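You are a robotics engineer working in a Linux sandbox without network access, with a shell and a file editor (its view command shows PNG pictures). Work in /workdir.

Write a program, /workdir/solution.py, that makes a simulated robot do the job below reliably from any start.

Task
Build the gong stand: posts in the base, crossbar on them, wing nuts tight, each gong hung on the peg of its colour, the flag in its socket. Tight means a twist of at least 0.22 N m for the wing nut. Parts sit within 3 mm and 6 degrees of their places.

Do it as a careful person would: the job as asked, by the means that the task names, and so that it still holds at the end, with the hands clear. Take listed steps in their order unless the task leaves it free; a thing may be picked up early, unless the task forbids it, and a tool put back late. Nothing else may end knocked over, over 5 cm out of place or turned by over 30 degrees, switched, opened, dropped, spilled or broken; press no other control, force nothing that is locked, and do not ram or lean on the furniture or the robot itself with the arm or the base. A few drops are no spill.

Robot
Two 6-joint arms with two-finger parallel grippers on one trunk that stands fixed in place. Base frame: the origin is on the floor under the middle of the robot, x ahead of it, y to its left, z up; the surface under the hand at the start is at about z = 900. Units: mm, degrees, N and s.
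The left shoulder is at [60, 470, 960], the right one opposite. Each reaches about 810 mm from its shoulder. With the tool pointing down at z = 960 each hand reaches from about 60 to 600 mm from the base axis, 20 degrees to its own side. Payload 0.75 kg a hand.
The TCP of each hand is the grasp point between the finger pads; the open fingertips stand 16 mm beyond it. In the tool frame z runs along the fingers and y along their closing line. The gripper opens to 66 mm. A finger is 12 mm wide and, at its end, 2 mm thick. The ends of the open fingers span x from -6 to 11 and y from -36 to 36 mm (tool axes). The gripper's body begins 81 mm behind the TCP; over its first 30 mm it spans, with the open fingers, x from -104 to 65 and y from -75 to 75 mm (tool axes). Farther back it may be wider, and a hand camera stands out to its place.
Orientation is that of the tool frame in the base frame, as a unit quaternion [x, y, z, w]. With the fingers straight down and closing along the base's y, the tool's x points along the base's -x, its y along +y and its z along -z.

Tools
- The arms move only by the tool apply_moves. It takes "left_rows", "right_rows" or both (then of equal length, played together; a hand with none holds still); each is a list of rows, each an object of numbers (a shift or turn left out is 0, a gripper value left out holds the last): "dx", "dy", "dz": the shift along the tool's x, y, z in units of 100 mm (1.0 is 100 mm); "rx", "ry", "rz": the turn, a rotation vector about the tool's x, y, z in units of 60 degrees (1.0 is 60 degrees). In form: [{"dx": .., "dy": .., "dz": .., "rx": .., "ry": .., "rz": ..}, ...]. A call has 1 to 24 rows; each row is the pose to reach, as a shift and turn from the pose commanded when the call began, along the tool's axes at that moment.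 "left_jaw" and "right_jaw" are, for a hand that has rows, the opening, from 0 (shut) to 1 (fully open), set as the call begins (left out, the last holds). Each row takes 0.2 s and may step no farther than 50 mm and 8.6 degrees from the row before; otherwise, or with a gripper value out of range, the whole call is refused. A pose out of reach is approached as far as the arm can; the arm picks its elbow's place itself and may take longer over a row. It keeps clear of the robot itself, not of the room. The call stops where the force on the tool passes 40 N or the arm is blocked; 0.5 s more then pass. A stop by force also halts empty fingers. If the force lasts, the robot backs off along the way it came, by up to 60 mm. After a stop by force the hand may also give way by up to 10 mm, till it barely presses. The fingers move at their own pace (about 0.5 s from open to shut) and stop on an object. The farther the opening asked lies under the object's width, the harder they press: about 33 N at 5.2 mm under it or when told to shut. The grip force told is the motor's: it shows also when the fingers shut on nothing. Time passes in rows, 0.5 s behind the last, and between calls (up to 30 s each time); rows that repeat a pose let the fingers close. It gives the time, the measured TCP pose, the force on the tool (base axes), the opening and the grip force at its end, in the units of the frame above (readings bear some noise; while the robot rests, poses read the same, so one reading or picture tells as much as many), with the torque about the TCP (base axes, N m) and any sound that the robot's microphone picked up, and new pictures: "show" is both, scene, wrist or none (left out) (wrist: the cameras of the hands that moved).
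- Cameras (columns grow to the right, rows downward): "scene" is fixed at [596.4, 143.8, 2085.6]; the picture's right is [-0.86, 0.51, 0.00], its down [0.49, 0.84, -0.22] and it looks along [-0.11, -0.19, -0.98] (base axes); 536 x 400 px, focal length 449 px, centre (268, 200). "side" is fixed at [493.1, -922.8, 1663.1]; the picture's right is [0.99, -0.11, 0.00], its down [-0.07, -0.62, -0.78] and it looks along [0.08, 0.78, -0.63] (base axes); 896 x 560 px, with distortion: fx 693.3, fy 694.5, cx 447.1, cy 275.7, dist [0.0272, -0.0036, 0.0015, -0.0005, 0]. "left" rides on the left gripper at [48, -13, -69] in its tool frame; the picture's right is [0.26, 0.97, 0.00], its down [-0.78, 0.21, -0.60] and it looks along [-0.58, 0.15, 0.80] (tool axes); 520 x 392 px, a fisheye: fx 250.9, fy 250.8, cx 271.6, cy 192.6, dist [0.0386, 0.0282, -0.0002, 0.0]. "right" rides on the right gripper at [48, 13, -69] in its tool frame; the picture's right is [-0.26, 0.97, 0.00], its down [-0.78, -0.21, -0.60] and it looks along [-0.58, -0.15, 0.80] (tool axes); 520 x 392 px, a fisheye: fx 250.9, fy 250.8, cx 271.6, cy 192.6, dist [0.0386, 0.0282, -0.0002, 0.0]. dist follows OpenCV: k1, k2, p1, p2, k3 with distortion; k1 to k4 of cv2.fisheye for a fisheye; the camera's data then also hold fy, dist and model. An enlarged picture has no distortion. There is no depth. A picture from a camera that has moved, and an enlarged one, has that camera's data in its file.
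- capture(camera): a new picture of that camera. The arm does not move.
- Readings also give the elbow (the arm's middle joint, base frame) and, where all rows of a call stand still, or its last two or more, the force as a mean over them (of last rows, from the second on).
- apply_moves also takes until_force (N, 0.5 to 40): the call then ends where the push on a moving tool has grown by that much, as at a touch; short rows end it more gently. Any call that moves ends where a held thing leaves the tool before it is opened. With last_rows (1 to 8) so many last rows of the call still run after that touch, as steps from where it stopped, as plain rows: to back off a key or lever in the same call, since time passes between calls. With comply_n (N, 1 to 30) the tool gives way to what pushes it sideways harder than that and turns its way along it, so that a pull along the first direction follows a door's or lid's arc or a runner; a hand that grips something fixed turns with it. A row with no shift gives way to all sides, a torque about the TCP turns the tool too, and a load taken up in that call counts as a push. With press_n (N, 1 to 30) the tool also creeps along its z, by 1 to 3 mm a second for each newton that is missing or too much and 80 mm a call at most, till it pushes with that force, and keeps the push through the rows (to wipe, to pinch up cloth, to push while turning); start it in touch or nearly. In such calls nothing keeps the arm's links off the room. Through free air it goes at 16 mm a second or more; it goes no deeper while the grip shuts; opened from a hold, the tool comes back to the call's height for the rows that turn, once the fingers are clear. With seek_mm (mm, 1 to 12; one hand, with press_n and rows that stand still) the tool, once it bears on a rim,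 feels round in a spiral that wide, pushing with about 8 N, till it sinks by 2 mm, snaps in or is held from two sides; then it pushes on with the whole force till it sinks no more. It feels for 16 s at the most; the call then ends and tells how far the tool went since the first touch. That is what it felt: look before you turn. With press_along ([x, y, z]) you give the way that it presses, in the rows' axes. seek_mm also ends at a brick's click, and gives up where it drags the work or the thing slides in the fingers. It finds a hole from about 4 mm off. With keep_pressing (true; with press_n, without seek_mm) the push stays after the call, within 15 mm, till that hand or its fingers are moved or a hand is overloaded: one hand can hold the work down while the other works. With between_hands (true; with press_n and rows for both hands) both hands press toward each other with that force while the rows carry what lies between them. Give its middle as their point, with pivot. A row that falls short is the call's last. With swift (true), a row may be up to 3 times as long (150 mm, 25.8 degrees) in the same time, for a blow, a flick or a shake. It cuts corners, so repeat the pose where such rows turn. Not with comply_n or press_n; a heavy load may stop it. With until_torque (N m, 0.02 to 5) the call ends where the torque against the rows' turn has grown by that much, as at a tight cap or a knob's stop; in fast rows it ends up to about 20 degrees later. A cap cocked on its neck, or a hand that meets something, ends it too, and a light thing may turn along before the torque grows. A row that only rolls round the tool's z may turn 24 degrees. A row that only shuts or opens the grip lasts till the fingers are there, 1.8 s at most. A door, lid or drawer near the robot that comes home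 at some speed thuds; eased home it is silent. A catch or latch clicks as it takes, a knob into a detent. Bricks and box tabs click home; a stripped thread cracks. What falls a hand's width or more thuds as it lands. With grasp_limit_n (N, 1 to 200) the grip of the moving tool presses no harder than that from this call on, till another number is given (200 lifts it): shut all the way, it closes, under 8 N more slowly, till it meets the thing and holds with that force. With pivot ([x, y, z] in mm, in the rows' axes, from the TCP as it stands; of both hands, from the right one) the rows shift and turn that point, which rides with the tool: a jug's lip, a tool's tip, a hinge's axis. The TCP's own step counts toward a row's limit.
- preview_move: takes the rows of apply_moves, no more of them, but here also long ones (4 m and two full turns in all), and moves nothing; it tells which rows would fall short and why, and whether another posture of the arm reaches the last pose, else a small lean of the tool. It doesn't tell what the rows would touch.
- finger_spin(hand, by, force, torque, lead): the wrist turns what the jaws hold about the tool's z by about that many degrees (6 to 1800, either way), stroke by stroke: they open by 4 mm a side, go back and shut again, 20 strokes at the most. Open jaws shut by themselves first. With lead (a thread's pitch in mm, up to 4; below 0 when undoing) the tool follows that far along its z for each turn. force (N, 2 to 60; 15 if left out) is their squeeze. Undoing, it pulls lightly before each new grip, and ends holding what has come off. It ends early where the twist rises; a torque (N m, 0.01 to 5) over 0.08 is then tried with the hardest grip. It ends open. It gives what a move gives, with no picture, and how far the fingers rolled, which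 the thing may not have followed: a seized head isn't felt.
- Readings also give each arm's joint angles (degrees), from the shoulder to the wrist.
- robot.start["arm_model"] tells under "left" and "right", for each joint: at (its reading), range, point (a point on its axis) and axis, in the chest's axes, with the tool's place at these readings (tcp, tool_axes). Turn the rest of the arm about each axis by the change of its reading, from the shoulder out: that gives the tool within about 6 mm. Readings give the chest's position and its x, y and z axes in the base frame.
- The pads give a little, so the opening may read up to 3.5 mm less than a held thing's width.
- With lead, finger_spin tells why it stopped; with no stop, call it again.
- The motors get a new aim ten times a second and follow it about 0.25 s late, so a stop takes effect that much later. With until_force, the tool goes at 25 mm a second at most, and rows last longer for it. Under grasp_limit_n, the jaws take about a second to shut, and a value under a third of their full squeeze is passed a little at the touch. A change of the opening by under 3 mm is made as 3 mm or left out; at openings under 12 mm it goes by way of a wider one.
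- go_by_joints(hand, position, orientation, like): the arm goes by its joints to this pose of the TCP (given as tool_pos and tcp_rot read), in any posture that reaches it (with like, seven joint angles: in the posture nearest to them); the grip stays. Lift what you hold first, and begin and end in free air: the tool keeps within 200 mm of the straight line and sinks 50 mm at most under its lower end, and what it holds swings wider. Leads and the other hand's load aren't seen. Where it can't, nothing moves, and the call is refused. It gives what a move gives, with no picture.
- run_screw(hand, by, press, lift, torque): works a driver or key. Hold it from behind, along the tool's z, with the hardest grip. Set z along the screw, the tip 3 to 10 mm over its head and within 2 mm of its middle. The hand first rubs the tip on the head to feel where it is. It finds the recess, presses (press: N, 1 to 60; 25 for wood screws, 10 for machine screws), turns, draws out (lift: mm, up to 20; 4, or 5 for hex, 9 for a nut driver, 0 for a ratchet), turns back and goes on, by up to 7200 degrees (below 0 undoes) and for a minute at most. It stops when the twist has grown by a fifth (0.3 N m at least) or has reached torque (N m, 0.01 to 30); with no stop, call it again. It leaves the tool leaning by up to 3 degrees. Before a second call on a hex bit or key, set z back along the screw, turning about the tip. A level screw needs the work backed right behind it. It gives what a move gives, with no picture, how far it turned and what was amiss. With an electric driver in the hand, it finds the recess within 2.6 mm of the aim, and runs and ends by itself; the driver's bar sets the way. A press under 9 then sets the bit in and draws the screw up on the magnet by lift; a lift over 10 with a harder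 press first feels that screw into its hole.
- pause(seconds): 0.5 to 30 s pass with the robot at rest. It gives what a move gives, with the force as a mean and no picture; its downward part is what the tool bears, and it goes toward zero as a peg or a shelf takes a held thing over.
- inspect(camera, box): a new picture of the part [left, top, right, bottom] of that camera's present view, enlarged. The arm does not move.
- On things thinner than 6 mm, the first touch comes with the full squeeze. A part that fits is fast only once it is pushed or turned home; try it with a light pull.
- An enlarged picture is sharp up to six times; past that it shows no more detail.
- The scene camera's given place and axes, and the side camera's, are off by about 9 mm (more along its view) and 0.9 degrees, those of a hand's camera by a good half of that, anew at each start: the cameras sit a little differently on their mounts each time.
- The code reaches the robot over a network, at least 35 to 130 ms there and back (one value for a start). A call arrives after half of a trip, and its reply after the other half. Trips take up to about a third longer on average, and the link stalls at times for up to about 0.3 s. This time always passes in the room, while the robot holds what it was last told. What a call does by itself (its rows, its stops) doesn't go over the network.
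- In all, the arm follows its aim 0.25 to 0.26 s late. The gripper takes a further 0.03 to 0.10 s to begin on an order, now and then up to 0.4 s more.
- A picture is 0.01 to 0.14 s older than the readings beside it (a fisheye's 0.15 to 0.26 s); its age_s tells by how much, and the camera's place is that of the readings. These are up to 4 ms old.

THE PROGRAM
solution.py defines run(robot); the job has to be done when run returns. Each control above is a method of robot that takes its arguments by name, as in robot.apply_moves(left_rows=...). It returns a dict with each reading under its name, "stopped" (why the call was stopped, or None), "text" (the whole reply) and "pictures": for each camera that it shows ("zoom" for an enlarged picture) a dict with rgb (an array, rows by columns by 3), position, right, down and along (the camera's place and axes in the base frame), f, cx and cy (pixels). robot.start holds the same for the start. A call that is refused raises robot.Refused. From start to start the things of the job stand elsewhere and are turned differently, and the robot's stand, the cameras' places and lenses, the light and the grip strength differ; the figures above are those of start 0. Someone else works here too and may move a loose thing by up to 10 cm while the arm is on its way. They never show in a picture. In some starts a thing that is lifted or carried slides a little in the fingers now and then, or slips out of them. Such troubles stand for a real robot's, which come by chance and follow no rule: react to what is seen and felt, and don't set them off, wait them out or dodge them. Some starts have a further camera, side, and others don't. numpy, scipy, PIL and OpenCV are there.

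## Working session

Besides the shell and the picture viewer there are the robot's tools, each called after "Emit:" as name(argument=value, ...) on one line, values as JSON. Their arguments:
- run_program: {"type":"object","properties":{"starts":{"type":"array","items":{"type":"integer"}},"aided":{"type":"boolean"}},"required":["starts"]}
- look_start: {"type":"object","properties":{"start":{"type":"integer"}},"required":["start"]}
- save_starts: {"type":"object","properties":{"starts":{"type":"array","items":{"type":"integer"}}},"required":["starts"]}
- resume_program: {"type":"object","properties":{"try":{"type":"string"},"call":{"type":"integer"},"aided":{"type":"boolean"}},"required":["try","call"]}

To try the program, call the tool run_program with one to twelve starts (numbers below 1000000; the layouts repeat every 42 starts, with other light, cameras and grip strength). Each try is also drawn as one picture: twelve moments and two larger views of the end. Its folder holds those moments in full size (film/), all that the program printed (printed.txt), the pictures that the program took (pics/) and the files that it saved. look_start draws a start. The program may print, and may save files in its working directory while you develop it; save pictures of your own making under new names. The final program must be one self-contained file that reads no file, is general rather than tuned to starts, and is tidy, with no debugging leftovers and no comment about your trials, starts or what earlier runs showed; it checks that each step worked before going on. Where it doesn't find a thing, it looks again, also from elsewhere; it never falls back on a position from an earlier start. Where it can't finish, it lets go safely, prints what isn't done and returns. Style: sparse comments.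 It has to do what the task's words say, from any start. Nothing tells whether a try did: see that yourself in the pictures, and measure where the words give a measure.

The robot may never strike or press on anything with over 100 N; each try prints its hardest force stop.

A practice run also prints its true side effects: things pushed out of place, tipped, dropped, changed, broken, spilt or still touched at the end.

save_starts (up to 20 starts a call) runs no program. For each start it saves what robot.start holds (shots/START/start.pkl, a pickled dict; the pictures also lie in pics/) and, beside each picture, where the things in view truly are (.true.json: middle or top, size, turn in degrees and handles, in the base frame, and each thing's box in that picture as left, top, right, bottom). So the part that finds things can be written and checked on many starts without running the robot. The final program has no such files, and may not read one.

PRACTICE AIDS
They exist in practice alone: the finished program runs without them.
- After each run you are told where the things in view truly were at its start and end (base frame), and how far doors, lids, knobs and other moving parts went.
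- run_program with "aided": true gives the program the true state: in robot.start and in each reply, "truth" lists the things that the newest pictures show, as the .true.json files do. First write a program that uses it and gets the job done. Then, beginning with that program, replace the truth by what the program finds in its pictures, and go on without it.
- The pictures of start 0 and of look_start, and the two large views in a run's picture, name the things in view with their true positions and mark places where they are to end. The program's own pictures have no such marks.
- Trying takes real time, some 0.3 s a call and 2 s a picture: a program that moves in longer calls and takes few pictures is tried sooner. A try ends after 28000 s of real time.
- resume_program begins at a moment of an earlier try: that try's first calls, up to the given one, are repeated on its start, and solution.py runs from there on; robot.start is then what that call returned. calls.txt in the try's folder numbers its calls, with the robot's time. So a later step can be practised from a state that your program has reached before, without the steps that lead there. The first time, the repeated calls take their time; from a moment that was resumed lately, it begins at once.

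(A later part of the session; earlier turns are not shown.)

```bash
cd /workdir; cat src/s40_arm.py src/s45_kinds.py
```

```text
# ---------------------------------------------------------------- moving an arm

DOWN = np.diag([-1.0, 1, -1])
OPEN = 66
STRAIGHT = 9
# Degrees that each joint gives way: per metre of lever to elbow, wrist and tool, per litre of load, and by friction
SAG = np.array([(0, 1, 0, 0, 0, 0), (0, 1.1, 1.1, 0, 0, 0), (0, .8, .85, 2.1, 1.5, 0)])
LOAD_SAG = np.array([0, 7.5, 8, 24, 13, 0])
FRICTION = np.array([(.25, .14, .19, .1, .07, .18), (0, .45, .28, .15, .3, 0)])


def eased(count):
    t = np.arange(1, count + 1) / count
    return t * t * (3 - 2 * t)


def joint_path(a, b, count):
    return a + eased(count)[:, None] * (b - a)


def legs(a, b):
    """The stretches of the way between two postures; the wrist passes through its straight in one of its own."""
    corners, bend = [a, b], np.sign(b[4]) * np.eye(6)[4]
    if abs(a[4]) < STRAIGHT:
        corners.insert(1, a + bend * (14 - a @ bend))
    elif a[4] * b[4] < 0:
        middle = a + (b - a) * a[4] / (a[4] - b[4])
        corners[1:1] = middle - 14 * bend, middle + 14 * bend
    return list(zip(corners, corners[1:]))


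class Arm:
    def __init__(self, world, name):
        start, beliefs = world.robot.start, world.beliefs
        self.world, self.name, self.side = world, name, 1 if name == "left" else -1
        self.chain = Chain(start["arm_model"][name])
        chest = pose(start["chest position"], Rotation.from_matrix(np.transpose(start["chest axes"])).as_matrix())
        self.stand = chest @ pose(self.chain.shoulder)
        self.foot = Frame(beliefs, self.stand, (6, 6, 3, .6, .6, .6))
        self.joints = Joints(beliefs, self.chain, self.foot)
        self.tool = Frame(beliefs, np.eye(4), 6 * [.1], self.joints)
        mount = inv(tool_reading(start, name)) @ View(start["pictures"][name]).told
        self.camera = Frame(beliefs, mount, (5, 5, 6, .4, .4, .4), self.tool)
        self.take_readings(start)
        self.aim, self.way, self.bias = self.q, np.zeros(6), np.zeros(6)
        self.held = self.grip = None

    @property
    def q(self):
        return self.joints.read

    @property
    def W(self):
        return self.tool.W

    def take_readings(self, reply):
        chain, name = self.chain, self.name
        angles = np.array(reply[name + "_joint angles"])[chain.USED] * chain.sign + chain.zero
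        q = chain.nearest(inv(self.stand) @ tool_reading(reply, name), angles)
        change = np.abs(q - self.q).sum()
        keep = np.exp(-change / 150)
        self.tool.T = twist(keep * untwist(self.tool.T, 0 * Z), 0 * Z)
        self.tool.fade(keep)
        self.joints.read = q
        self.joints.nudge(0)
        self.tool.loosen(np.sqrt(1.003 + .04 * min(change, 3) - keep ** 2) * np.array([.4, .4, .4, .15, .15, .15]))
        self.reply, self.width = reply, reply[name + "_width"]
        self.wrench = np.r_[reply[name + "_wrist_force"], reply[name + "_wrist_torque"]]

    def solve(self, W):
        """Joint readings in both wrist postures for true tool poses, and how well the arm is placed there."""
        both, spare = self.chain.solve(inv(self.foot.W) @ W @ inv(self.tool.T))
        both = both - self.joints.offset
        room = np.minimum(both - self.chain.low, self.chain.high - both).min(-1)
        return both, np.minimum.reduce(np.broadcast_arrays(
            room - 4, np.abs(both[..., 4]) - 14, spare[..., None] - 7, self.fold_gap(both)))

    def nearest(self, W, like):
        offset = self.joints.offset
        return self.chain.nearest(inv(self.foot.W) @ W @ inv(self.tool.T), like + offset) - offset

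    def fold_gap(self, q):
        """The gap between the hand's outer parts and its own forearm."""
        back = -(turns(2, -q[..., 5]) @ turns(1, -q[..., 4]))[..., 2]
        parts = np.array([(-85, 0, 85), (0, 62, 110), (0, -62, 110)])
        along = np.maximum(back @ parts.T, 0)
        return (np.sqrt((parts ** 2).sum(1) - along ** 2) - (62, 50, 50)).min(-1)

    def poses(self, q):
        """True poses of the tool and of the forearm."""
        elbow, _, axes, T = self.chain.links(q + self.joints.offset)
        forearm = T.copy()
        forearm[..., :3, :3], forearm[..., :3, 3] = axes, elbow
        return self.foot.W @ T @ self.tool.T, self.foot.W @ forearm

    def boxes(self, q=None, width=None):
        tool, forearm = self.poses(self.q if q is None else q)
        return placed_boxes(hand_boxes(self.width if width is None else width), tool) + placed_boxes(FOREARM, forearm)

    def load(self):
        """The room that the held thing needs in case it has slid, and where it sits on the tool."""
        if not self.held:
            return None
        points, inside = self.held.kind.points, inv(self.W) @ self.held.W
        return Cloud(points, .1 * np.maximum(np.linalg.norm(at(inside, points), axis=1) - 30, 0)), inside

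    def gaps(self, q, boxes, width, load=None):
        tool, forearm = self.poses(q)
        gaps = np.minimum(hand_cloud(round(width)).gaps(tool, boxes), FOREARM_CLOUD.gaps(forearm, boxes))
        return gaps if load is None else np.minimum(gaps, load[0].gaps(tool @ load[1], boxes))

    def lag(self, q, way):
        """How far the aim has to lie from the joints, against their sag and friction."""
        (axes, points), (elbow, wrist, _, T) = self.chain.axes(q), self.chain.links(q)
        levers = np.array([(np.cross(p - points, -Z) * axes).sum(1) / 1000 for p in (elbow, wrist, T[:3, 3])])
        sag = (levers * SAG).sum(0) + levers[2] * LOAD_SAG * (self.held.kind.volume if self.held else 0)
        return way * (FRICTION[0] + FRICTION[1] * np.abs(sag)) - sag + self.bias

    def send(self, aims, jaw=None, **how):
        """Plays rows to these joint aims; tells why it stopped, if it did."""
        if jaw is not None:
            how[self.name + "_jaw"] = float(np.clip(jaw / OPEN, 0, 1))
        todo, stride = list(aims), 3 if how.get("swift") else 1
        while todo:
            rows, origin, last = [], inv(self.chain.tool(self.aim)), np.eye(4)
            while todo and len(rows) < 24:
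                T = origin @ self.chain.tool(todo[0])
                step = inv(last) @ T
                if norm(step[:3, 3]) > 48 * stride or norm(rotvec(step[:3, :3])) > 8.3 * stride:
                    todo.insert(0, (self.aim + todo[0]) / 2)
                    continue
                values = np.r_[T[:3, 3] / 100, rotvec(T[:3, :3]) / 60]
                rows.append(dict(zip(("dx", "dy", "dz", "rx", "ry", "rz"), values.tolist())))
                self.aim, last = todo.pop(0), T
            stopped = self.review(self.world.act("apply_moves", **{self.name + "_rows": rows}, **how))
            if stopped:
                return stopped
        return None

    def review(self, reply):
        """After a move that ended early, the aim is where the arm is; gives the reason."""
        stopped = reply["stopped"] or np.abs(self.aim - self.q).max() > 9 and "it fell short"
        if stopped:
            self.bias = np.zeros(6)
            self.aim = self.q + self.lag(self.q, 0)
        for arm in self.world.arms:
            if arm.held and arm.width < max(arm.grip.width - 4, arm.grip.width / 3):
                raise Slipped(arm)
        return stopped

    def play(self, path, touching=False, **how):
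        """Follows joint readings, one a row. In free air it learns from what it misses by."""
        aims, last = [], self.q
        for q in path:
            self.way, last = np.clip(self.way + (q - last) / .15, -1, 1), q
            aims.append(q + self.lag(q, self.way))
        stopped = self.send(aims, **how)
        miss = path[-1] - self.q
        if not touching and not stopped and np.abs(miss).max() < 2.5:
            self.bias = np.clip(self.bias + .5 * miss, -1.2, 1.2)
        return stopped

    def path_through(self, poses, like=None):
        path = [self.q if like is None else like]
        for W in poses:
            path.append(self.nearest(W, path[-1]))
        path = np.array(path)
        if ((path[1:] < self.chain.low + 1).any() or (path[1:] > self.chain.high - 1).any()
                or path[1:, 2].min() < 9 or np.abs(np.diff(path, axis=0)).max() > 30):
            raise NoWay("the way is out of the %s arm's reach" % self.name)
        return path[1:]

    def line(self, W, step=12.0, start=None, **how):
        start = self.W if start is None else start
        d = untwist(W @ inv(start), start[:3, 3])
        count = int(max(norm(d[:3]) / step, 2.5 * norm(d[3:]) / step)) + 2
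        return self.play(self.path_through([between(start, W, t) for t in eased(count)]), **how)

    def settle(self, W, within=.6, point=(0, 0, 0), loose=None, tries=8):
        """Corrects till a point of the tool is where the pose puts it; along the loose way less is asked."""
        for _ in range(tries):
            miss = at(W, point) - at(self.W, point)
            if loose is not None:
                miss -= .7 * loose * (miss @ loose)
            if norm(miss) < within and norm(rotvec(W[:3, :3] @ self.W[:3, :3].T)) < .8:
                return True
            self.line(W)
        return False

    def set_jaw(self, opening, **how):
        self.send([self.aim] * 4, opening, **how)

    def route(self, goal):
        """Joint postures to pass through, found by trying by-ways; what is carried stays over the bench if it can."""
        boxes, ends = self.world.boxes(self), np.array([self.q, goal])
        tools, load = self.poses(ends)[0], self.load()
        tight = self.gaps(ends, boxes, self.width, load)
        inland = min(30, *self.world.inland(tools[:, :3, 3])) if load else None

        def free(a, b, attempt):
            path = np.vstack([np.linspace(p, q, int(np.abs(q - p) @ (1, 1, .8, .4, .4, .3) / 1.8) + 3)[1:]
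                              for p, q in legs(a, b)])
            tips, widen = self.poses(path)[0][:, :3, 3], .12 / (1 + attempt / 100)
            need = np.min([gap - 1.5 + widen * np.abs(path - end) @ (6, 6, 5, 2, 2, 1) for gap, end in zip(tight, ends)], 0)
            if load and self.world.inland(tips).min() < inland - 15 - attempt / 2:
                return False
            return bool(tips[:, 0].min() > min(170, self.W[0, 3] - 5) and self.fold_gap(path).min() > -4
                        and (self.gaps(path, boxes, self.width, load) > np.minimum(need, 12)).all())

        if free(self.q, goal, 0):
            return [goal]
        trees = [[self.q]], [[goal]]
        for attempt in range(500):
            if attempt % 4 == 3:
                k = RNG.integers(2)
                via = self.nearest(shifted(backed(tools[k], RNG.uniform(0, 90)), RNG.uniform(0, 70) * Z), ends[k])
            else:
                via = self.q + RNG.choice([0, .5, 1, RNG.random()]) * (goal - self.q)
                via += min(.3 + attempt / 30, 3) * (RNG.normal(size=6) * (10, 7, 9, 12, 12, 12) - (0, 10, 4, 0, 0, 0))
            via = np.clip(via, np.maximum(self.chain.low + 5, (-120, -60, 20, -180, -180, -180)), self.chain.high - 5)
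            if abs(via[4]) < 15 or self.gaps(via, boxes, self.width, load)[0] < 10:
                continue
            found = []
            for tree in trees:
                ways = sorted(tree[1:], key=lambda way: norm(way[-1] - via))[:2]
                found.append(next((way + [via] for way in tree[:1] + ways if free(way[-1], via, attempt)), None))
                tree += [found[-1]] if found[-1] else []
            if all(found):
                return found[0][1:] + found[1][-2::-1]
        raise NoWay("no free way for the %s arm" % self.name)

    def travel(self, goal):
        """Rows can't tell the wrist's two postures apart, so the arm changes between them by its joints."""
        def follow():
            stopped = path and self.play(path)
            if stopped:
                raise NoWay("the %s arm was held up: %s" % (self.name, stopped))
            path.clear()

        corners, path = [self.q] + self.route(goal), []
        for a, b in itertools.chain(*map(legs, corners, corners[1:])):
            if a[4] * np.sign(b[4]) < STRAIGHT:
                follow()
                self.go_by_joints(b)
            else:
                size = np.abs(b - a)
                path += list(joint_path(a, b, int(max(size[:3].sum() * 1.3, size[3:].sum() * .9) / (5 if self.held else 7)) + 3))
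        follow()

    def go_by_joints(self, q):
        aim = q + self.lag(q, 0)
        T = self.stand @ self.chain.tool(aim)
        reply = self.world.act("go_by_joints", hand=self.name, position=T[:3, 3].tolist(),
                               orientation=Rotation.from_matrix(T[:3, :3]).as_quat().tolist(),
                               like=np.insert((aim - self.chain.zero) * self.chain.sign, 2, 0).tolist())
        self.aim = aim
        stopped = self.review(reply)
        if stopped:
            raise NoWay("the %s arm was held up: %s" % (self.name, stopped))
# ---------------------------------------------------------------- kinds of things and their grips

Grip = collections.namedtuple("Grip", "T width cost yields skims", defaults=(0.0, 5.0, False))
PLAY = 12


def grips_about(point, closing, ahead, width, leans, cost=0.0, depth=11.0, yields=5.0):
    """Tool poses that pinch a point, from the way ahead leaned about the closing line."""
    grips = []
    for lean, flip in itertools.product(leans, (1, -1)):
        R = frame(rot(closing, lean) @ ahead, flip * closing)
        grips.append(Grip(pose(point - R @ (4.5, 0, depth), R), width, cost, yields))
    return grips


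def skimming_grips(point, closing, down, width, beyond, cost):
    """Grips for a thing that lies flat: the fingertips go only so far beyond the point."""
    grips = []
    for lean in range(-45, 46, 15):
        corner = np.abs(rot(Z, lean)[0]) @ (2, 4.9, 0)
        grips += grips_about(point + (beyond - corner) * down, closing, down, width, [lean], cost + abs(lean) / 5, 14)
    return [grip._replace(skims=True) for grip in grips]


class Kind:
    """Its looks, its room, its grips and the ways it can rest, each as a turn about its x axis."""

    def __init__(self, shape, boxes, grips=(), rests=(0,), paint="odd", rolls=False):
        self.shape, self.boxes, self.paint, self.rolls = shape, boxes, paint, rolls
        self.points = skin(boxes, 6 if max(half.max() for _, half in boxes) < 80 else 10)
        self.cloud = Cloud(self.points, 0)
        self.centre = (self.points.min(0) + self.points.max(0)) / 2
        self.grips = [g for g in grips if hand_cloud(round(g.width + 6)).gaps(g.T, boxes)[0] > 0
                      and hand_cloud(round(g.width + PLAY)).gaps(backed(g.T, 52), boxes)[0] > 13]
        self.size, self.volume = norm(np.ptp(self.points, axis=0)), sum(8e-6 * half.prod() for _, half in boxes)
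        turned = [pose(-R @ self.centre, R) for R in turns(0, np.array(rests))]
        self.rests = [shifted(T, -Z * at(T, self.points)[:, 2].min()) for T in turned]


def post_kind():
    grips = []
    for closing in (X, Y):
        for z, cost in ((45, 4), (65, 0), (85, 1), (102, 3)):
            grips += grips_about(z * Z, closing, -Z, 16, range(-135, 136, 15), cost, 9)
        for z, side in itertools.product((65, 90), (1, -1)):
            grips += skimming_grips(z * Z, closing, side * np.cross(Z, closing), 16, 6.5, 10)
    return Kind(post_shape(), [box((-8, 8), (-8, 8), (0, 112)), box((-3, 3), (-3, 3), (112, 138))], grips,
                (90, 0))


def bar_kind():
    boxes, grips = [box((-150, 150), (-9, 9), (0, 14)), box((-8, 8), (-8, 8), (14, 27.5))], []
    for x in PEGS:
        boxes += [box((x - 6.5, x + 6.5), (-20, -9), (.5, 13.5)), box((x - 4, x + 4), (-35, -20), (3, 11))]
    for x in (8, -33.5, 47):
        grips += grips_about(np.array([x, 0, 7.5]), Y, -Z, 18, range(-40, 41, 10), abs(x) / 4, 12.5)
        grips += grips_about(np.array([x, 0, 5.8]), Y, -Z, 18, range(-20, 21, 10), abs(x) / 4 - 8, 12.5)
    for x in (-33.5, 19, 47):
        for ahead in (Y, -Y):
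            grips += grips_about(np.array([x, 0, 7]), Z, ahead, 14, range(-45, 46, 15), abs(x) / 8, 10)
    return Kind(bar_shape(), boxes, grips, (0, -90))


def nut_kind():
    boxes = [box((-8.5, 8.5), (-8.5, 8.5), (0, 12)), box((-17.5, 17.5), (-2, 2), (6, 22.5))]
    grips = [grip for roll, depth in itertools.product((0, -12, 12, -24, 24), (10, 13)) for grip in
             grips_about(18 * Z, rot(Z, roll) @ X, -Z, 35, range(-150, 151, 15), abs(roll) + 4 * (depth - 10), depth)]
    for ahead, roll, skew_ in itertools.product((Y, -Y), (0, -18, 18), (0, -18, 18)):
        R, cost = rot(X, roll) @ rot(Y, skew_), 30 + abs(roll) + abs(skew_)
        grips += grips_about(11.5 * Z, R @ Z, R @ ahead, 23 + abs(skew_) / 3, range(-45, 46, 15), cost, 13.5, 19)
    for roll in (0, -20, 20):
        grips += grips_about(7 * Z, rot(Z, roll) @ Y, -Z, 17, range(-135, 136, 15), 12 + abs(roll), 12)
    return Kind(nut_shape(), boxes, grips, (90, 0, 180), rolls=True)


def gong_kind(colour):
    w = GONG_WIDTH[colour]
    top = w + 33
    boxes = [box((-w / 2, w / 2), (-2, 2), (0, w)), box((-10, 10), (-2, 2), (w, top))]
    across = [*range(-135, -44, 15), *range(45, 136, 15)]
    grips = (grips_about((top - 7) * Z, X, -Z, 20, range(-90, 91, 15), 0)
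             + grips_about((w + 8) * Z, X, -Z, 20, across, 1)
             + grips_about((top - 12) * Z, X, -Z, 20, across, 30, 15)
             + grips_about(w / 2 * Z, X, -Z, w, across, 1))
    for down in (Y, -Y):
        grips += skimming_grips(.6 * w * Z, X, down, w, 1.1, 40) + skimming_grips((w + 9) * Z, X, down, 20, 1.1, 43)
    return Kind(gong_shape(colour), boxes, grips, (90,))


def flag_kind():
    boxes = [box((-6, 6), (-6, 6), (0, 44)), box((-2, 2), (-2, 2), (44, 75)), box((2, 20), (-1, 1), (50, 75)),
             box((20, 36), (-1, 1), (56, 68))]
    grips = []
    for turn in range(0, 180, 15):
        grips += grips_about(32 * Z, rot(Z, turn) @ X, -Z, 12, range(-105, 106, 15))
    for turn in (-9, 0, 9, 171, 180, 189):
        grips += skimming_grips(30 * Z, rot(Z, turn) @ X, rot(Z, turn) @ Y, 12, 4, 10)
    return Kind(flag_shape(), boxes, grips, (90, -90), rolls=True)


def base_kind():
    boxes = [box((-150, 150), (-40, 40), (0, 8))] + [box((x - 14, x + 14), (-14, 14), (8, 34)) for x in (-SPAN, SPAN)]
    return Kind(base_shape(), boxes, paint="dark")


def holder_kind(sx, sy, sz):
    return Kind(holder_shape(sx, sy, sz), [box((-sx / 2, sx / 2), (-sy / 2, sy / 2), (0, sz))], paint="wood")


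Place = collections.namedtuple("Place", "parent T tips within")


class Thing(Frame):
    def __init__(self, beliefs, name, kind):
        super().__init__(beliefs, pose(R=rot(Z, -90)), 6 * [0])
        self.name, self.kind, self.found, self.mounted = name, kind, False, False
        self.home = self.place = None

    @property
    def centre(self):
        return at(self.W, self.kind.centre)

    @property
    def boxes(self):
        return placed_boxes(self.kind.boxes, self.W)

    def in_place(self):
        parent, T, tips, within = self.place
        return np.linalg.norm(at(self.W, tips) - at(parent.W @ T, tips), axis=1).max() < within
```

```bash
cd /workdir; cat src/s50_scene.py src/s55_survey.py
```

```text
# ---------------------------------------------------------------- the robot's room and its cameras

def solid_shape(boxes):
    s = Shape()
    for T, half in boxes:
        s.solid(at(T, box_points(*zip(-half, half))))
    return s


HAND_SHAPE, FOREARM_SHAPE = solid_shape(HAND), solid_shape(FOREARM)
OWN_HAND_SHAPE = solid_shape(HAND[:4])


class World:
    def __init__(self, robot):
        self.robot, self.beliefs = robot, Beliefs()
        self.left, self.right = self.arms = Arm(self, "left"), Arm(self, "right")
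        self.whole = {name: View(picture) for name, picture in robot.start["pictures"].items()}
        self.cameras = {"scene": Frame(self.beliefs, self.whole["scene"].told, (7, 7, 12, .6, .6, .6)),
                        "left": self.left.camera, "right": self.right.camera}
        self.table, self.clutter, self.things, self.rim, self.pegs, self.tight = 900.0, [], [], None, {}, []
        self.first, post, nut = None, post_kind(), nut_kind()
        self.base, self.bar, self.flag = (self.add(*row) for row in (
            ("base", base_kind()), ("crossbar", bar_kind()), ("flag", flag_kind())))
        self.gong_holder = self.add("gong holder", holder_kind(180, 130, 16))
        self.post_holder = self.add("post holder", holder_kind(150, 45, 24))
        self.posts, self.nuts = [self.add("post", post) for _ in "ab"], [self.add("wing nut", nut) for _ in "ab"]
        self.gongs = {colour: self.add(colour + " gong", gong_kind(colour)) for colour in COLOURS}

    def add(self, name, kind):
        self.things.append(Thing(self.beliefs, name, kind))
        return self.things[-1]

    def other(self, arm):
        return self.right if arm is self.left else self.left

    def act(self, control, **arguments):
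        try:
            reply = getattr(self.robot, control)(**arguments)
        except self.robot.Refused as why:
            raise Trouble("%s was refused: %s" % (control, why))
        for arm in self.arms:
            arm.take_readings(reply)
        return reply

    def lay(self, thing):
        """Takes in that a thing lies on the bench, unless something else is near enough to prop it up."""
        W, centre = thing.W, thing.centre
        props = self.fixed_boxes([other for other in self.things if other.rides_on(thing)])[1 + len(self.clutter):]
        rest = max(thing.kind.rests, key=lambda T: T[2, :3] @ W[2, :3])
        spot = flat_pose(*centre[:2], self.table, yaw_of(W[:3, 0]))
        if thing.kind.grips and thing.kind.cloud.gaps(spot @ rest, props)[0] < 1.5:
            return False
        self.beliefs.tell(Marker(thing, inv(rest)), None, spot,
                          (99, 99, .5, 3, 14, 99) if thing.kind.rolls else (99, 99, .1, .05, .05, 99))
        return True

    def inland(self, points):
        """How far points lie within the part of the bench that is worked on."""
        return -(points[..., :2] @ self.rim[:, :2].T + self.rim[:, 2]).max(-1)

    def jostle(self):
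        """After a touch the stand may have shifted, and what isn't tight yet may have wobbled."""
        self.base.loosen((.4, .4, 0, 0, 0, .15))
        play = .2 if len(self.tight) == 2 else 1
        for post in self.posts:
            if post.mounted:
                post.loosen(play * np.array([.1, .1, .1, .5, .3, .3]))
        if self.bar.mounted:
            self.bar.loosen(play * np.array([.7, 1.2, .2, 1.5, .1, .3]))
            for post, x in zip(self.posts, (-SPAN, SPAN)):
                self.beliefs.tell(Marker(self.bar, pose((x, 0, 0))), post,
                                  pose(at(post.W, SHOULDER * Z), self.bar.W[:3, :3]), (.6, .6, 1, 99, 99, 99))

    def fixed_boxes(self, without=()):
        """The table, the arms' feet, the clutter and all things that are in no hand."""
        boxes = [box((-500, 1500), (-1500, 1500), (self.table - 500, self.table))] + self.clutter
        boxes += [box((-90, 90), (-90, 90), (-100, 50), arm.stand) for arm in self.arms]
        for thing in self.things:
            if (thing.found or thing.mounted) and thing not in without and all(thing is not arm.held for arm in self.arms):
                boxes += thing.boxes
        return boxes

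    def boxes(self, arm, without=()):
        other = self.other(arm)
        boxes = self.fixed_boxes(without) + other.boxes()
        return boxes + other.held.boxes if other.held and other.held not in (arm.held, *without) else boxes

    def screens(self, camera, without=()):
        """All that may hide something from a camera."""
        placed = [(thing.kind.shape, thing.W) for thing in self.things if thing.found and thing not in without]
        for arm in self.arms:
            tool, forearm = arm.poses(arm.q)
            if arm.tool not in without:
                placed += fingers_at(tool, arm.width)
            placed += [(OWN_HAND_SHAPE, tool)] if camera == arm.name else [(HAND_SHAPE, tool), (FOREARM_SHAPE, forearm)]
        return placed

    def blank(self, camera):
        """The camera's whole view as it stands now, to project with."""
        view = copy.copy(self.whole[camera])
        view.T = self.cameras[camera].W
        return view

    def picture(self, camera, points=None, margin=10.0):
        """A new picture, enlarged round the points; None where they are out of sight."""
        view = self.blank(camera)
        if points is None:
            return View(self.robot.capture(camera=camera)["pictures"][camera], view.T)
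        uv = view.pixels(points)
        seen = view.inside(uv) & ((points - view.T[:3, 3]) @ view.T[:3, 2] > 20)
        if not seen.any():
            return None
        size = np.array([view.width, view.height])
        shape = np.ones(2) if view.dist is not None else size / size[0]
        half = (np.ptp(uv[seen], axis=0) / 2 + margin * view.scale(points[seen].mean(0))) / shape
        if view.dist is not None and half.max() > 150:
            return self.picture(camera)
        half = np.clip(half.max(), size[0] / 12, (size / shape).min() / 2 - 1) * shape
        middle = np.clip((uv[seen].min(0) + uv[seen].max(0)) / 2, half, size - half - 1)
        reply = self.robot.inspect(camera=camera, box=np.r_[middle - half, middle + half].round(1).tolist())
        return View(reply["pictures"]["zoom"], view.T)

    def observe(self, view, camera, thing, *fellows, slack=(1.0, 1.0), least=.45):
        """Fits a thing in a picture and learns from it: True, False where it isn't there, None if out of sight."""
        eye, hand = self.cameras[camera], next((arm for arm in self.arms if arm.tool is thing), None)
        view.T, others = eye.W, self.screens(camera, (thing, *fellows))
        placed = fingers_at(hand.W, hand.width) if hand else [(t.kind.shape, t.W) for t in (thing, *fellows)]
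        line = Outline(view, placed, others, 0 * Z)
        if line.weight.sum() < 16:
            return None
        pivot = line.points.mean(0)
        extra = np.repeat(slack, 3)
        fit = Fit(view, placed, 1.5 * self.beliefs.spread(thing, eye, pivot) + np.diag(extra ** 2), pivot, others)
        self.note(view, camera, thing, placed, others, fit)
        # Few edges, or edges found far off, may well be chance.
        if fit.quality < least + 1.5 / line.weight.sum() + .005 * fit.d @ fit.prior @ fit.d:
            return False if line.weight.sum() > 24 else None
        rows, values = fit.measurement(view)
        noise = np.eye(len(rows)) + bool(fellows) * (rows * extra ** 2) @ rows.T
        if not self.beliefs.learn(thing, eye, pivot, rows, values, noise, 25):
            thing.loosen(6 * [.3] if hand else 1.5 * extra, pose(pivot))
            for arm in self.arms:
                if eye.rides_on(arm.tool) != thing.rides_on(arm.tool):
                    arm.tool.loosen(extra * np.repeat((1.5, .4), 3))
            return self.beliefs.learn(thing, eye, pivot, rows, values, noise, 40)
        return True

    def note(self, *_):
        pass

    def look(self, camera, things, points=None, margin=10.0, slacks=((1, 1), (3, 3))):
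        """Observes things in one new picture, searching wider for those that aren't found at once."""
        if points is None:
            points = np.vstack([at(thing.W, thing.kind.points) for thing in things])
        view = self.picture(camera, points, margin)
        verdicts = dict.fromkeys(things, view and False)
        for slack, thing in itertools.product(slacks, things):
            if verdicts[thing] is False:
                verdicts[thing] = self.observe(view, camera, thing, slack=slack)
        return list(verdicts.values())

    def sight(self, thing, cameras):
        """Whether one of the cameras finds a thing near where it is believed."""
        return any([self.look(camera, [thing], margin=16, slacks=((1, 1), (3, 4), (6, 8)))[0] for camera in cameras])

    def report(self, *_):
        pass
# ---------------------------------------------------------------- finding things from above

AREA = (150, 820), (-660, 600)


def top_view(world, camera):
    """The bench at a pixel to the millimetre, pieced together from enlarged pictures and turned to look straight down."""
    (x0, x1), (y0, y1) = AREA
    whole = world.picture(camera)
    x, y = np.meshgrid(np.arange(x0, x1), np.arange(y1, y0, -1))
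    ground = np.dstack([x, y, np.full(x.shape, world.table)])
    uv = whole.pixels(ground)
    coarse, known = whole.sample(uv), whole.inside(uv, 0)
    total, weights = .01 * coarse, np.full(x.shape + (1,), .01, np.float32)
    size = np.array([whole.width, whole.height])
    tile = size * np.clip(whole.scale(ground.mean((0, 1))) * .85, 1 / 6, 1)
    low, high = uv[known].min(0), uv[known].max(0)
    corners = [np.linspace(a, max(a, b - t), int((b - a) / (.93 * t)) + 1) for a, b, t in zip(low, high, tile)]
    for corner in itertools.product(*corners) if camera == "scene" else ():
        corner = np.minimum(corner, size - tile - 1)
        if ((uv > corner) & (uv < corner + tile)).all(-1)[:, 50:-70].sum() < 2000:
            continue
        reply = world.robot.inspect(camera=camera, box=np.r_[corner, corner + tile].round(1).tolist())
        view = View(reply["pictures"]["zoom"], whole.T)
        spot = view.pixels(ground)
        weight = np.clip(np.minimum(spot, (view.width, view.height) - spot - 1).min(-1), 0, 30)[..., None]
        fine, shown = view.sample(spot, view.rgb.astype(np.float32)), weight[..., 0] > 0
        total += weight * fine * np.median((coarse[shown] + 1) / (fine[shown] + 1), 0)
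        weights += weight
    eye = whole.T[:3, 3]
    return View(dict(rgb=np.clip(total / weights, 1, 255) * known[..., None], f=eye[2] - world.table, position=eye,
                     cx=eye[0] - x0 + .5, cy=y1 - eye[1] + .5, right=X, down=-Y, along=-Z))


def disc(width):
    return cv2.getStructuringElement(cv2.MORPH_ELLIPSE, (width, width))


def painted(size, hulls):
    mask = np.zeros(size, np.uint8)
    for uv in hulls:
        cv2.fillConvexPoly(mask, cv2.convexHull(np.clip(uv, -5000, 5000).round().astype(np.int32)), 1)
    return mask


def strips(mask, step=8):
    """Rectangles (left, right, top, bottom) that cover a mask, closely on its left side."""
    found = []
    for top in range(0, len(mask), step):
        ends = np.flatnonzero(np.diff(np.r_[0, mask[top:top + step].any(0), 0]))
        for left, right in ends.reshape(-1, 2):
            rows = top + np.flatnonzero(mask[top:top + step, left:right].any(1))
            old = next((r for r in found if r[3] == rows[0] and abs(r[4] - left) < 3 and abs(r[1] - right) < 40), None)
            if old:
                old[:4] = min(old[0], left), max(old[1], right), old[2], rows[-1] + 1
            else:
                found.append([left, right, rows[0], rows[-1] + 1, left])
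    return [r[:4] for r in found]


class Survey:
    """What stands out from the bench's own colour in a view from above."""

    def __init__(self, world, camera="scene"):
        self.world, self.camera, self.picture = world, camera, top_view(world, camera)
        self.mount = inv(world.cameras[camera].W) @ self.picture.T
        image = self.picture.image + 1
        steep = np.linalg.norm([cv2.Sobel(np.log(image + 20), cv2.CV_32F, *d, scale=1 / 8) for d in ((1, 0), (0, 1))],
                               axis=0).max(2)
        grey = image.mean(2)
        plain = (cv2.blur(steep, (7, 7)) < .008) & (grey > .75 * np.percentile(grey[grey > 1.5], 90))
        v, u = np.indices(grey.shape, np.float32) / 500
        terms = np.dstack([u ** i * v ** j for i in range(3) for j in range(3 - i)])
        ratio = image / np.median(image[plain], 0)
        for slack in (.15, .1, .06):
            bare = plain & (np.abs(ratio - 1).max(2) < slack)
            few = bare[::5, ::5]
            ratio = image / np.maximum(terms @ np.linalg.lstsq(terms[::5, ::5][few], image[::5, ::5][few], None)[0], 30)
        self.ratio, self.steep, level = ratio, steep, ratio.mean(2)
        bare = cv2.morphologyEx(bare.astype(np.uint8), cv2.MORPH_OPEN, np.ones((21, 21)))
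        self.bench = painted(grey.shape, [np.argwhere(bare)[:, ::-1]]) if bare.any() else bare
        self.paints = {"odd": self.oddness(ratio), "dark": (.65 - ratio.max(2)) / .15,
                       "wood": (ratio[..., 0] - ratio[..., 2]) / level / .2 - 1}
        self.fresh = self.change(world.first) if world.first and camera == "scene" else 1

    def change(self, earlier):
        """Counts in full what has changed since an earlier survey, and the rest in part."""
        v, u = np.indices(self.bench.shape)
        rays = np.dstack([(np.dstack([u, v]) - self.view.centre) / self.view.focal, np.ones(u.shape)])
        old = earlier.view.sample(earlier.view.pixels(at(self.view.T, rays * 1000)), earlier.ratio.astype(np.float32))
        step = np.abs(cv2.blur(np.log((self.ratio + .2) / (old + .2)), (5, 5))).max(2)
        return np.clip(cv2.morphologyEx(step, cv2.MORPH_CLOSE, disc(11)) / .12, .35, 1)

    def oddness(self, ratio):
        level = ratio.mean(2)
        return np.max([np.abs(level - 1) / .2 - .9, np.ptp(ratio, axis=2) / level / .07 - .7, self.steep / .03 - .5], 0)

    @property
    def view(self):
        self.picture.T = self.world.cameras[self.camera].W @ self.mount
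        return self.picture

    def ground(self, uv, height=0.0):
        """The spot on the bench under what a pixel shows at that height."""
        view, table = self.view, self.world.table
        eye, ray = view.T[:3, 3], view.T[:3, :3] @ np.r_[(uv - view.centre) / view.focal, 1]
        return np.r_[(eye + ray * (table + height - eye[2]) / ray[2])[:2], table]

    def covered(self, placed):
        return painted(self.bench.shape, [self.view.pixels(at(T, hull)) for shape, T in placed for hull in shape.hulls])

    def likeness(self, thing, others):
        """How much each pixel looks like the thing, on the bench or on the base or a holder; a little where unknown."""
        world = self.world
        like = np.where(cv2.dilate(self.covered(others), disc(5)) >= self.bench, .25, self.paints[thing.kind.paint])
        for low in (world.base, world.gong_holder, world.post_holder) if thing.kind.grips else ():
            plate, *raised = (self.view.pixels(at(low.W, hull)) for hull in low.kind.shape.hulls)
            above = painted(like.shape, raised) | self.covered([row for row in others if row[0] is not low.kind.shape])
            top = cv2.erode(painted(like.shape, [plate]), disc(9)) > cv2.dilate(above, disc(5))
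            if low.found and top.any():
                odd = self.oddness(self.ratio / np.median(self.ratio[top], 0)).astype(np.float32) - .5
                like[top] = np.minimum(cv2.morphologyEx(odd, cv2.MORPH_OPEN, disc(11)), .8)[top]
        return (np.clip(like, 0, 1) * self.fresh).astype(np.float32)

    def patches(self, thing, others, last):
        """Spots where the thing's silhouette matches, the likeliest first, each with the resting poses that do so."""
        kind = thing.kind
        cell, step = int(np.clip(kind.size / 60, 2, 4)), int(np.clip(900 / kind.size, 3, 15))
        like = cv2.resize(self.likeness(thing, others), None, fx=1 / cell, fy=1 / cell, interpolation=cv2.INTER_AREA)
        poses, half = [pose(R=rot(Z, a)) @ rest for rest in kind.rests for a in range(0, 360, step)], kind.size / 2 + 16
        scores = []
        for T in poses:
            body = painted(2 * [2 * int(half / cell) + 1],
                           [at(T, hull)[:, :2] * (1, -1) / cell + int(half / cell) for hull in kind.shape.hulls])
            rim = cv2.dilate(body, disc(2 * (13 // cell) + 1)) - cv2.dilate(body, disc(2 * (4 // cell) + 1))
            score = cv2.filter2D(like, -1, body / body.sum() - rim / rim.sum(), borderType=cv2.BORDER_REPLICATE)
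            scores.append(score.astype(np.float16))
        scores = np.array(scores)
        best, found = scores.max(0).astype(np.float32), []
        for v, u in np.argwhere((best >= cv2.dilate(best, disc(19))) & (best > max(.2, .4 * best.max()))):
            near = scores[:, max(v - 2, 0):v + 3, max(u - 2, 0):u + 3].reshape(len(poses), -1).max(1)
            spot = self.ground((np.array([u, v]) + .5) * cell - .5, 6)
            cluttered = any(box_distance(at(inv(T), spot), size) < 1 for T, size in self.world.clutter)
            rank = best[v, u] - .15 * cluttered - (0 if last is None else norm((spot - last)[:2]) / 1500)
            found.append((-rank, [(near[k], shifted(poses[k], spot)) for k in np.argsort(-near)[:int(3000 / kind.size) + 10]]))
        return [rows for _, rows in sorted(found, key=COST)[:int(1000 / kind.size) + 1]], step

    def guesses(self, thing, body, others, last):
        """Poses of the thing with the quality of their edges' fit, the best first."""
        (patches, step), kind, found = self.patches(thing, others, last), thing.kind, []
        shifts = box_points(*2 * [range(-10, 11, 2)], [0], [0], [0], [-step / 3, 0, step / 3])
        props = self.world.fixed_boxes()[1 + len(self.world.clutter):]
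        for rows in patches:
            if found and max(map(COST, found)) > .55:
                break
            eye, spot = self.view.T[:3, 3], at(rows[0][1], kind.centre)
            around = spot + box_points(*2 * [np.linspace(-.5, .5, 9) * (kind.size + 30)], [0])
            marked, screens = [], [(shape, T) for shape, T in others if shape.hides(at(inv(T), eye), at(inv(T), around), 5).any()]
            for score, W in rows:
                pivot = at(W, kind.centre)
                if kind.grips:
                    raised = [shifted(W, up * (eye - pivot) / (eye - pivot)[2]) for up in (0, 8, 16, 24)]
                    W = raised[np.argmax(kind.cloud.gaps(raised, props) > -3.5)]
                line = Outline(self.view, [(shape, W @ T) for shape, T in body], screens, pivot)
                if line.weight.sum() > 14:
                    marks = line.scores(shifts, 2)
                    marked.append((-marks.max() - score / 3, twist(shifts[marks.argmax()], pivot) @ W))
            distinct = []
            for _, W in sorted(marked, key=COST):
                if len(distinct) < 3 and all(np.abs(untwist(W @ inv(V), V[:3, 3])).max() > 12 for V in distinct):
                    distinct.append(W)
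            for W in distinct:
                pivot, tilt = at(W, kind.centre), 6 if kind.grips else 1
                fit = Fit(self.view, [(shape, W @ T) for shape, T in body], np.diag([3, 3, 6, tilt, tilt, 4]) ** 2, pivot, screens)
                W = twist(fit.d, pivot) @ W
                found.append((fit.quality - 1.5 / max(fit.support, 1) + min(kind.cloud.gaps(W, props)[0] + 2, 0) / 10, W))
        return sorted(found, key=COST, reverse=True)

    def find(self, thing, last=None):
        """Looks for a thing with all that rides on it, and believes it where a closer picture agrees."""
        world, before = self.world, thing.W
        riders = [other for other in world.things if other.found and other.rides_on(thing) and other is not thing]
        body = [(other.kind.shape, inv(before) @ other.W) for other in [thing] + riders]
        for other in [thing] + riders:
            other.found = False
        guesses = self.guesses(thing, body, world.screens(self.camera), last)
        for rider in riders:
            rider.found = True
        twins = [other for other in world.things if other.found and other.kind is thing.kind]
        for quality, W in guesses[:4]:
            centre, tilt = at(W, thing.kind.centre), 10 if thing.kind.grips else 1
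            if quality < .3 or any(norm(centre - twin.centre) < 14 for twin in twins):
                continue
            if not thing.kind.grips and W[:3, 0] @ before[:3, 0] < 0:
                W = W @ pose(R=rot(Z, 180))
            thing.put(W, (2, 2, 6, tilt, tilt, 2), world.cameras[self.camera], pose(centre))
            thing.attach(None)
            world.lay(thing)
            if world.look(self.camera, [thing], slacks=[(1, 1)])[0]:
                thing.found = True
                return True
        thing.T, thing.parent = before, None
        return False

    def match_colours(self, patches):
        """The colour of each of six patches, given as solids, no colour twice."""
        seen = [self.ratio[painted(self.bench.shape, [self.view.pixels(points)]) > 0] for points in patches]
        hues = unit(TINTS)
        misses = [np.percentile(np.linalg.norm(unit(pixels)[:, None] - hues, axis=2), 20, axis=0) for pixels in seen]
        return [COLOURS[k] for k in linear_sum_assignment(np.square(misses))[1]]

    def outline(self):
        rim = cv2.convexHull(cv2.findNonZero(self.bench))[:, 0]
        return half_spaces(np.array([self.ground(uv)[:2] for uv in rim]))

    def clutter(self):
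        """Boxes round all else on the bench, in storeys that stay within its silhouette; what is broad may be tall."""
        world, view = self.world, self.view
        own, bench = cv2.dilate(self.covered(world.screens(self.camera)), disc(25)), cv2.erode(self.bench, disc(9))
        odd = ((self.paints["odd"] > .6) & (own == 0) & (bench > 0)).astype(np.uint8)
        odd = cv2.morphologyEx(cv2.morphologyEx(odd, cv2.MORPH_CLOSE, disc(9)), cv2.MORPH_OPEN, disc(5))
        broad, maybe = cv2.dilate(cv2.morphologyEx(odd, cv2.MORPH_OPEN, disc(91)), disc(9)), odd | own | 1 - bench
        boxes, floors = [], (0, 25, 62, 110, 170)
        for low, high in zip(floors, floors[1:]):
            zoom = view.focal[0] / (view.focal[0] - low)
            lift = np.c_[zoom * np.eye(2), (1 - zoom) * view.centre]
            odd = odd & cv2.warpAffine(maybe, lift, odd.shape[::-1], flags=cv2.WARP_INVERSE_MAP, borderValue=1)
            for left, right, top, bottom in strips(odd if high < 100 else cv2.dilate(odd & broad, disc(int(high / 9)))):
                a, b = self.ground((left, bottom)), self.ground((right, top))
                boxes.append(box((a[0], b[0]), (a[1], b[1]), (world.table, world.table + high)))
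        return boxes
```

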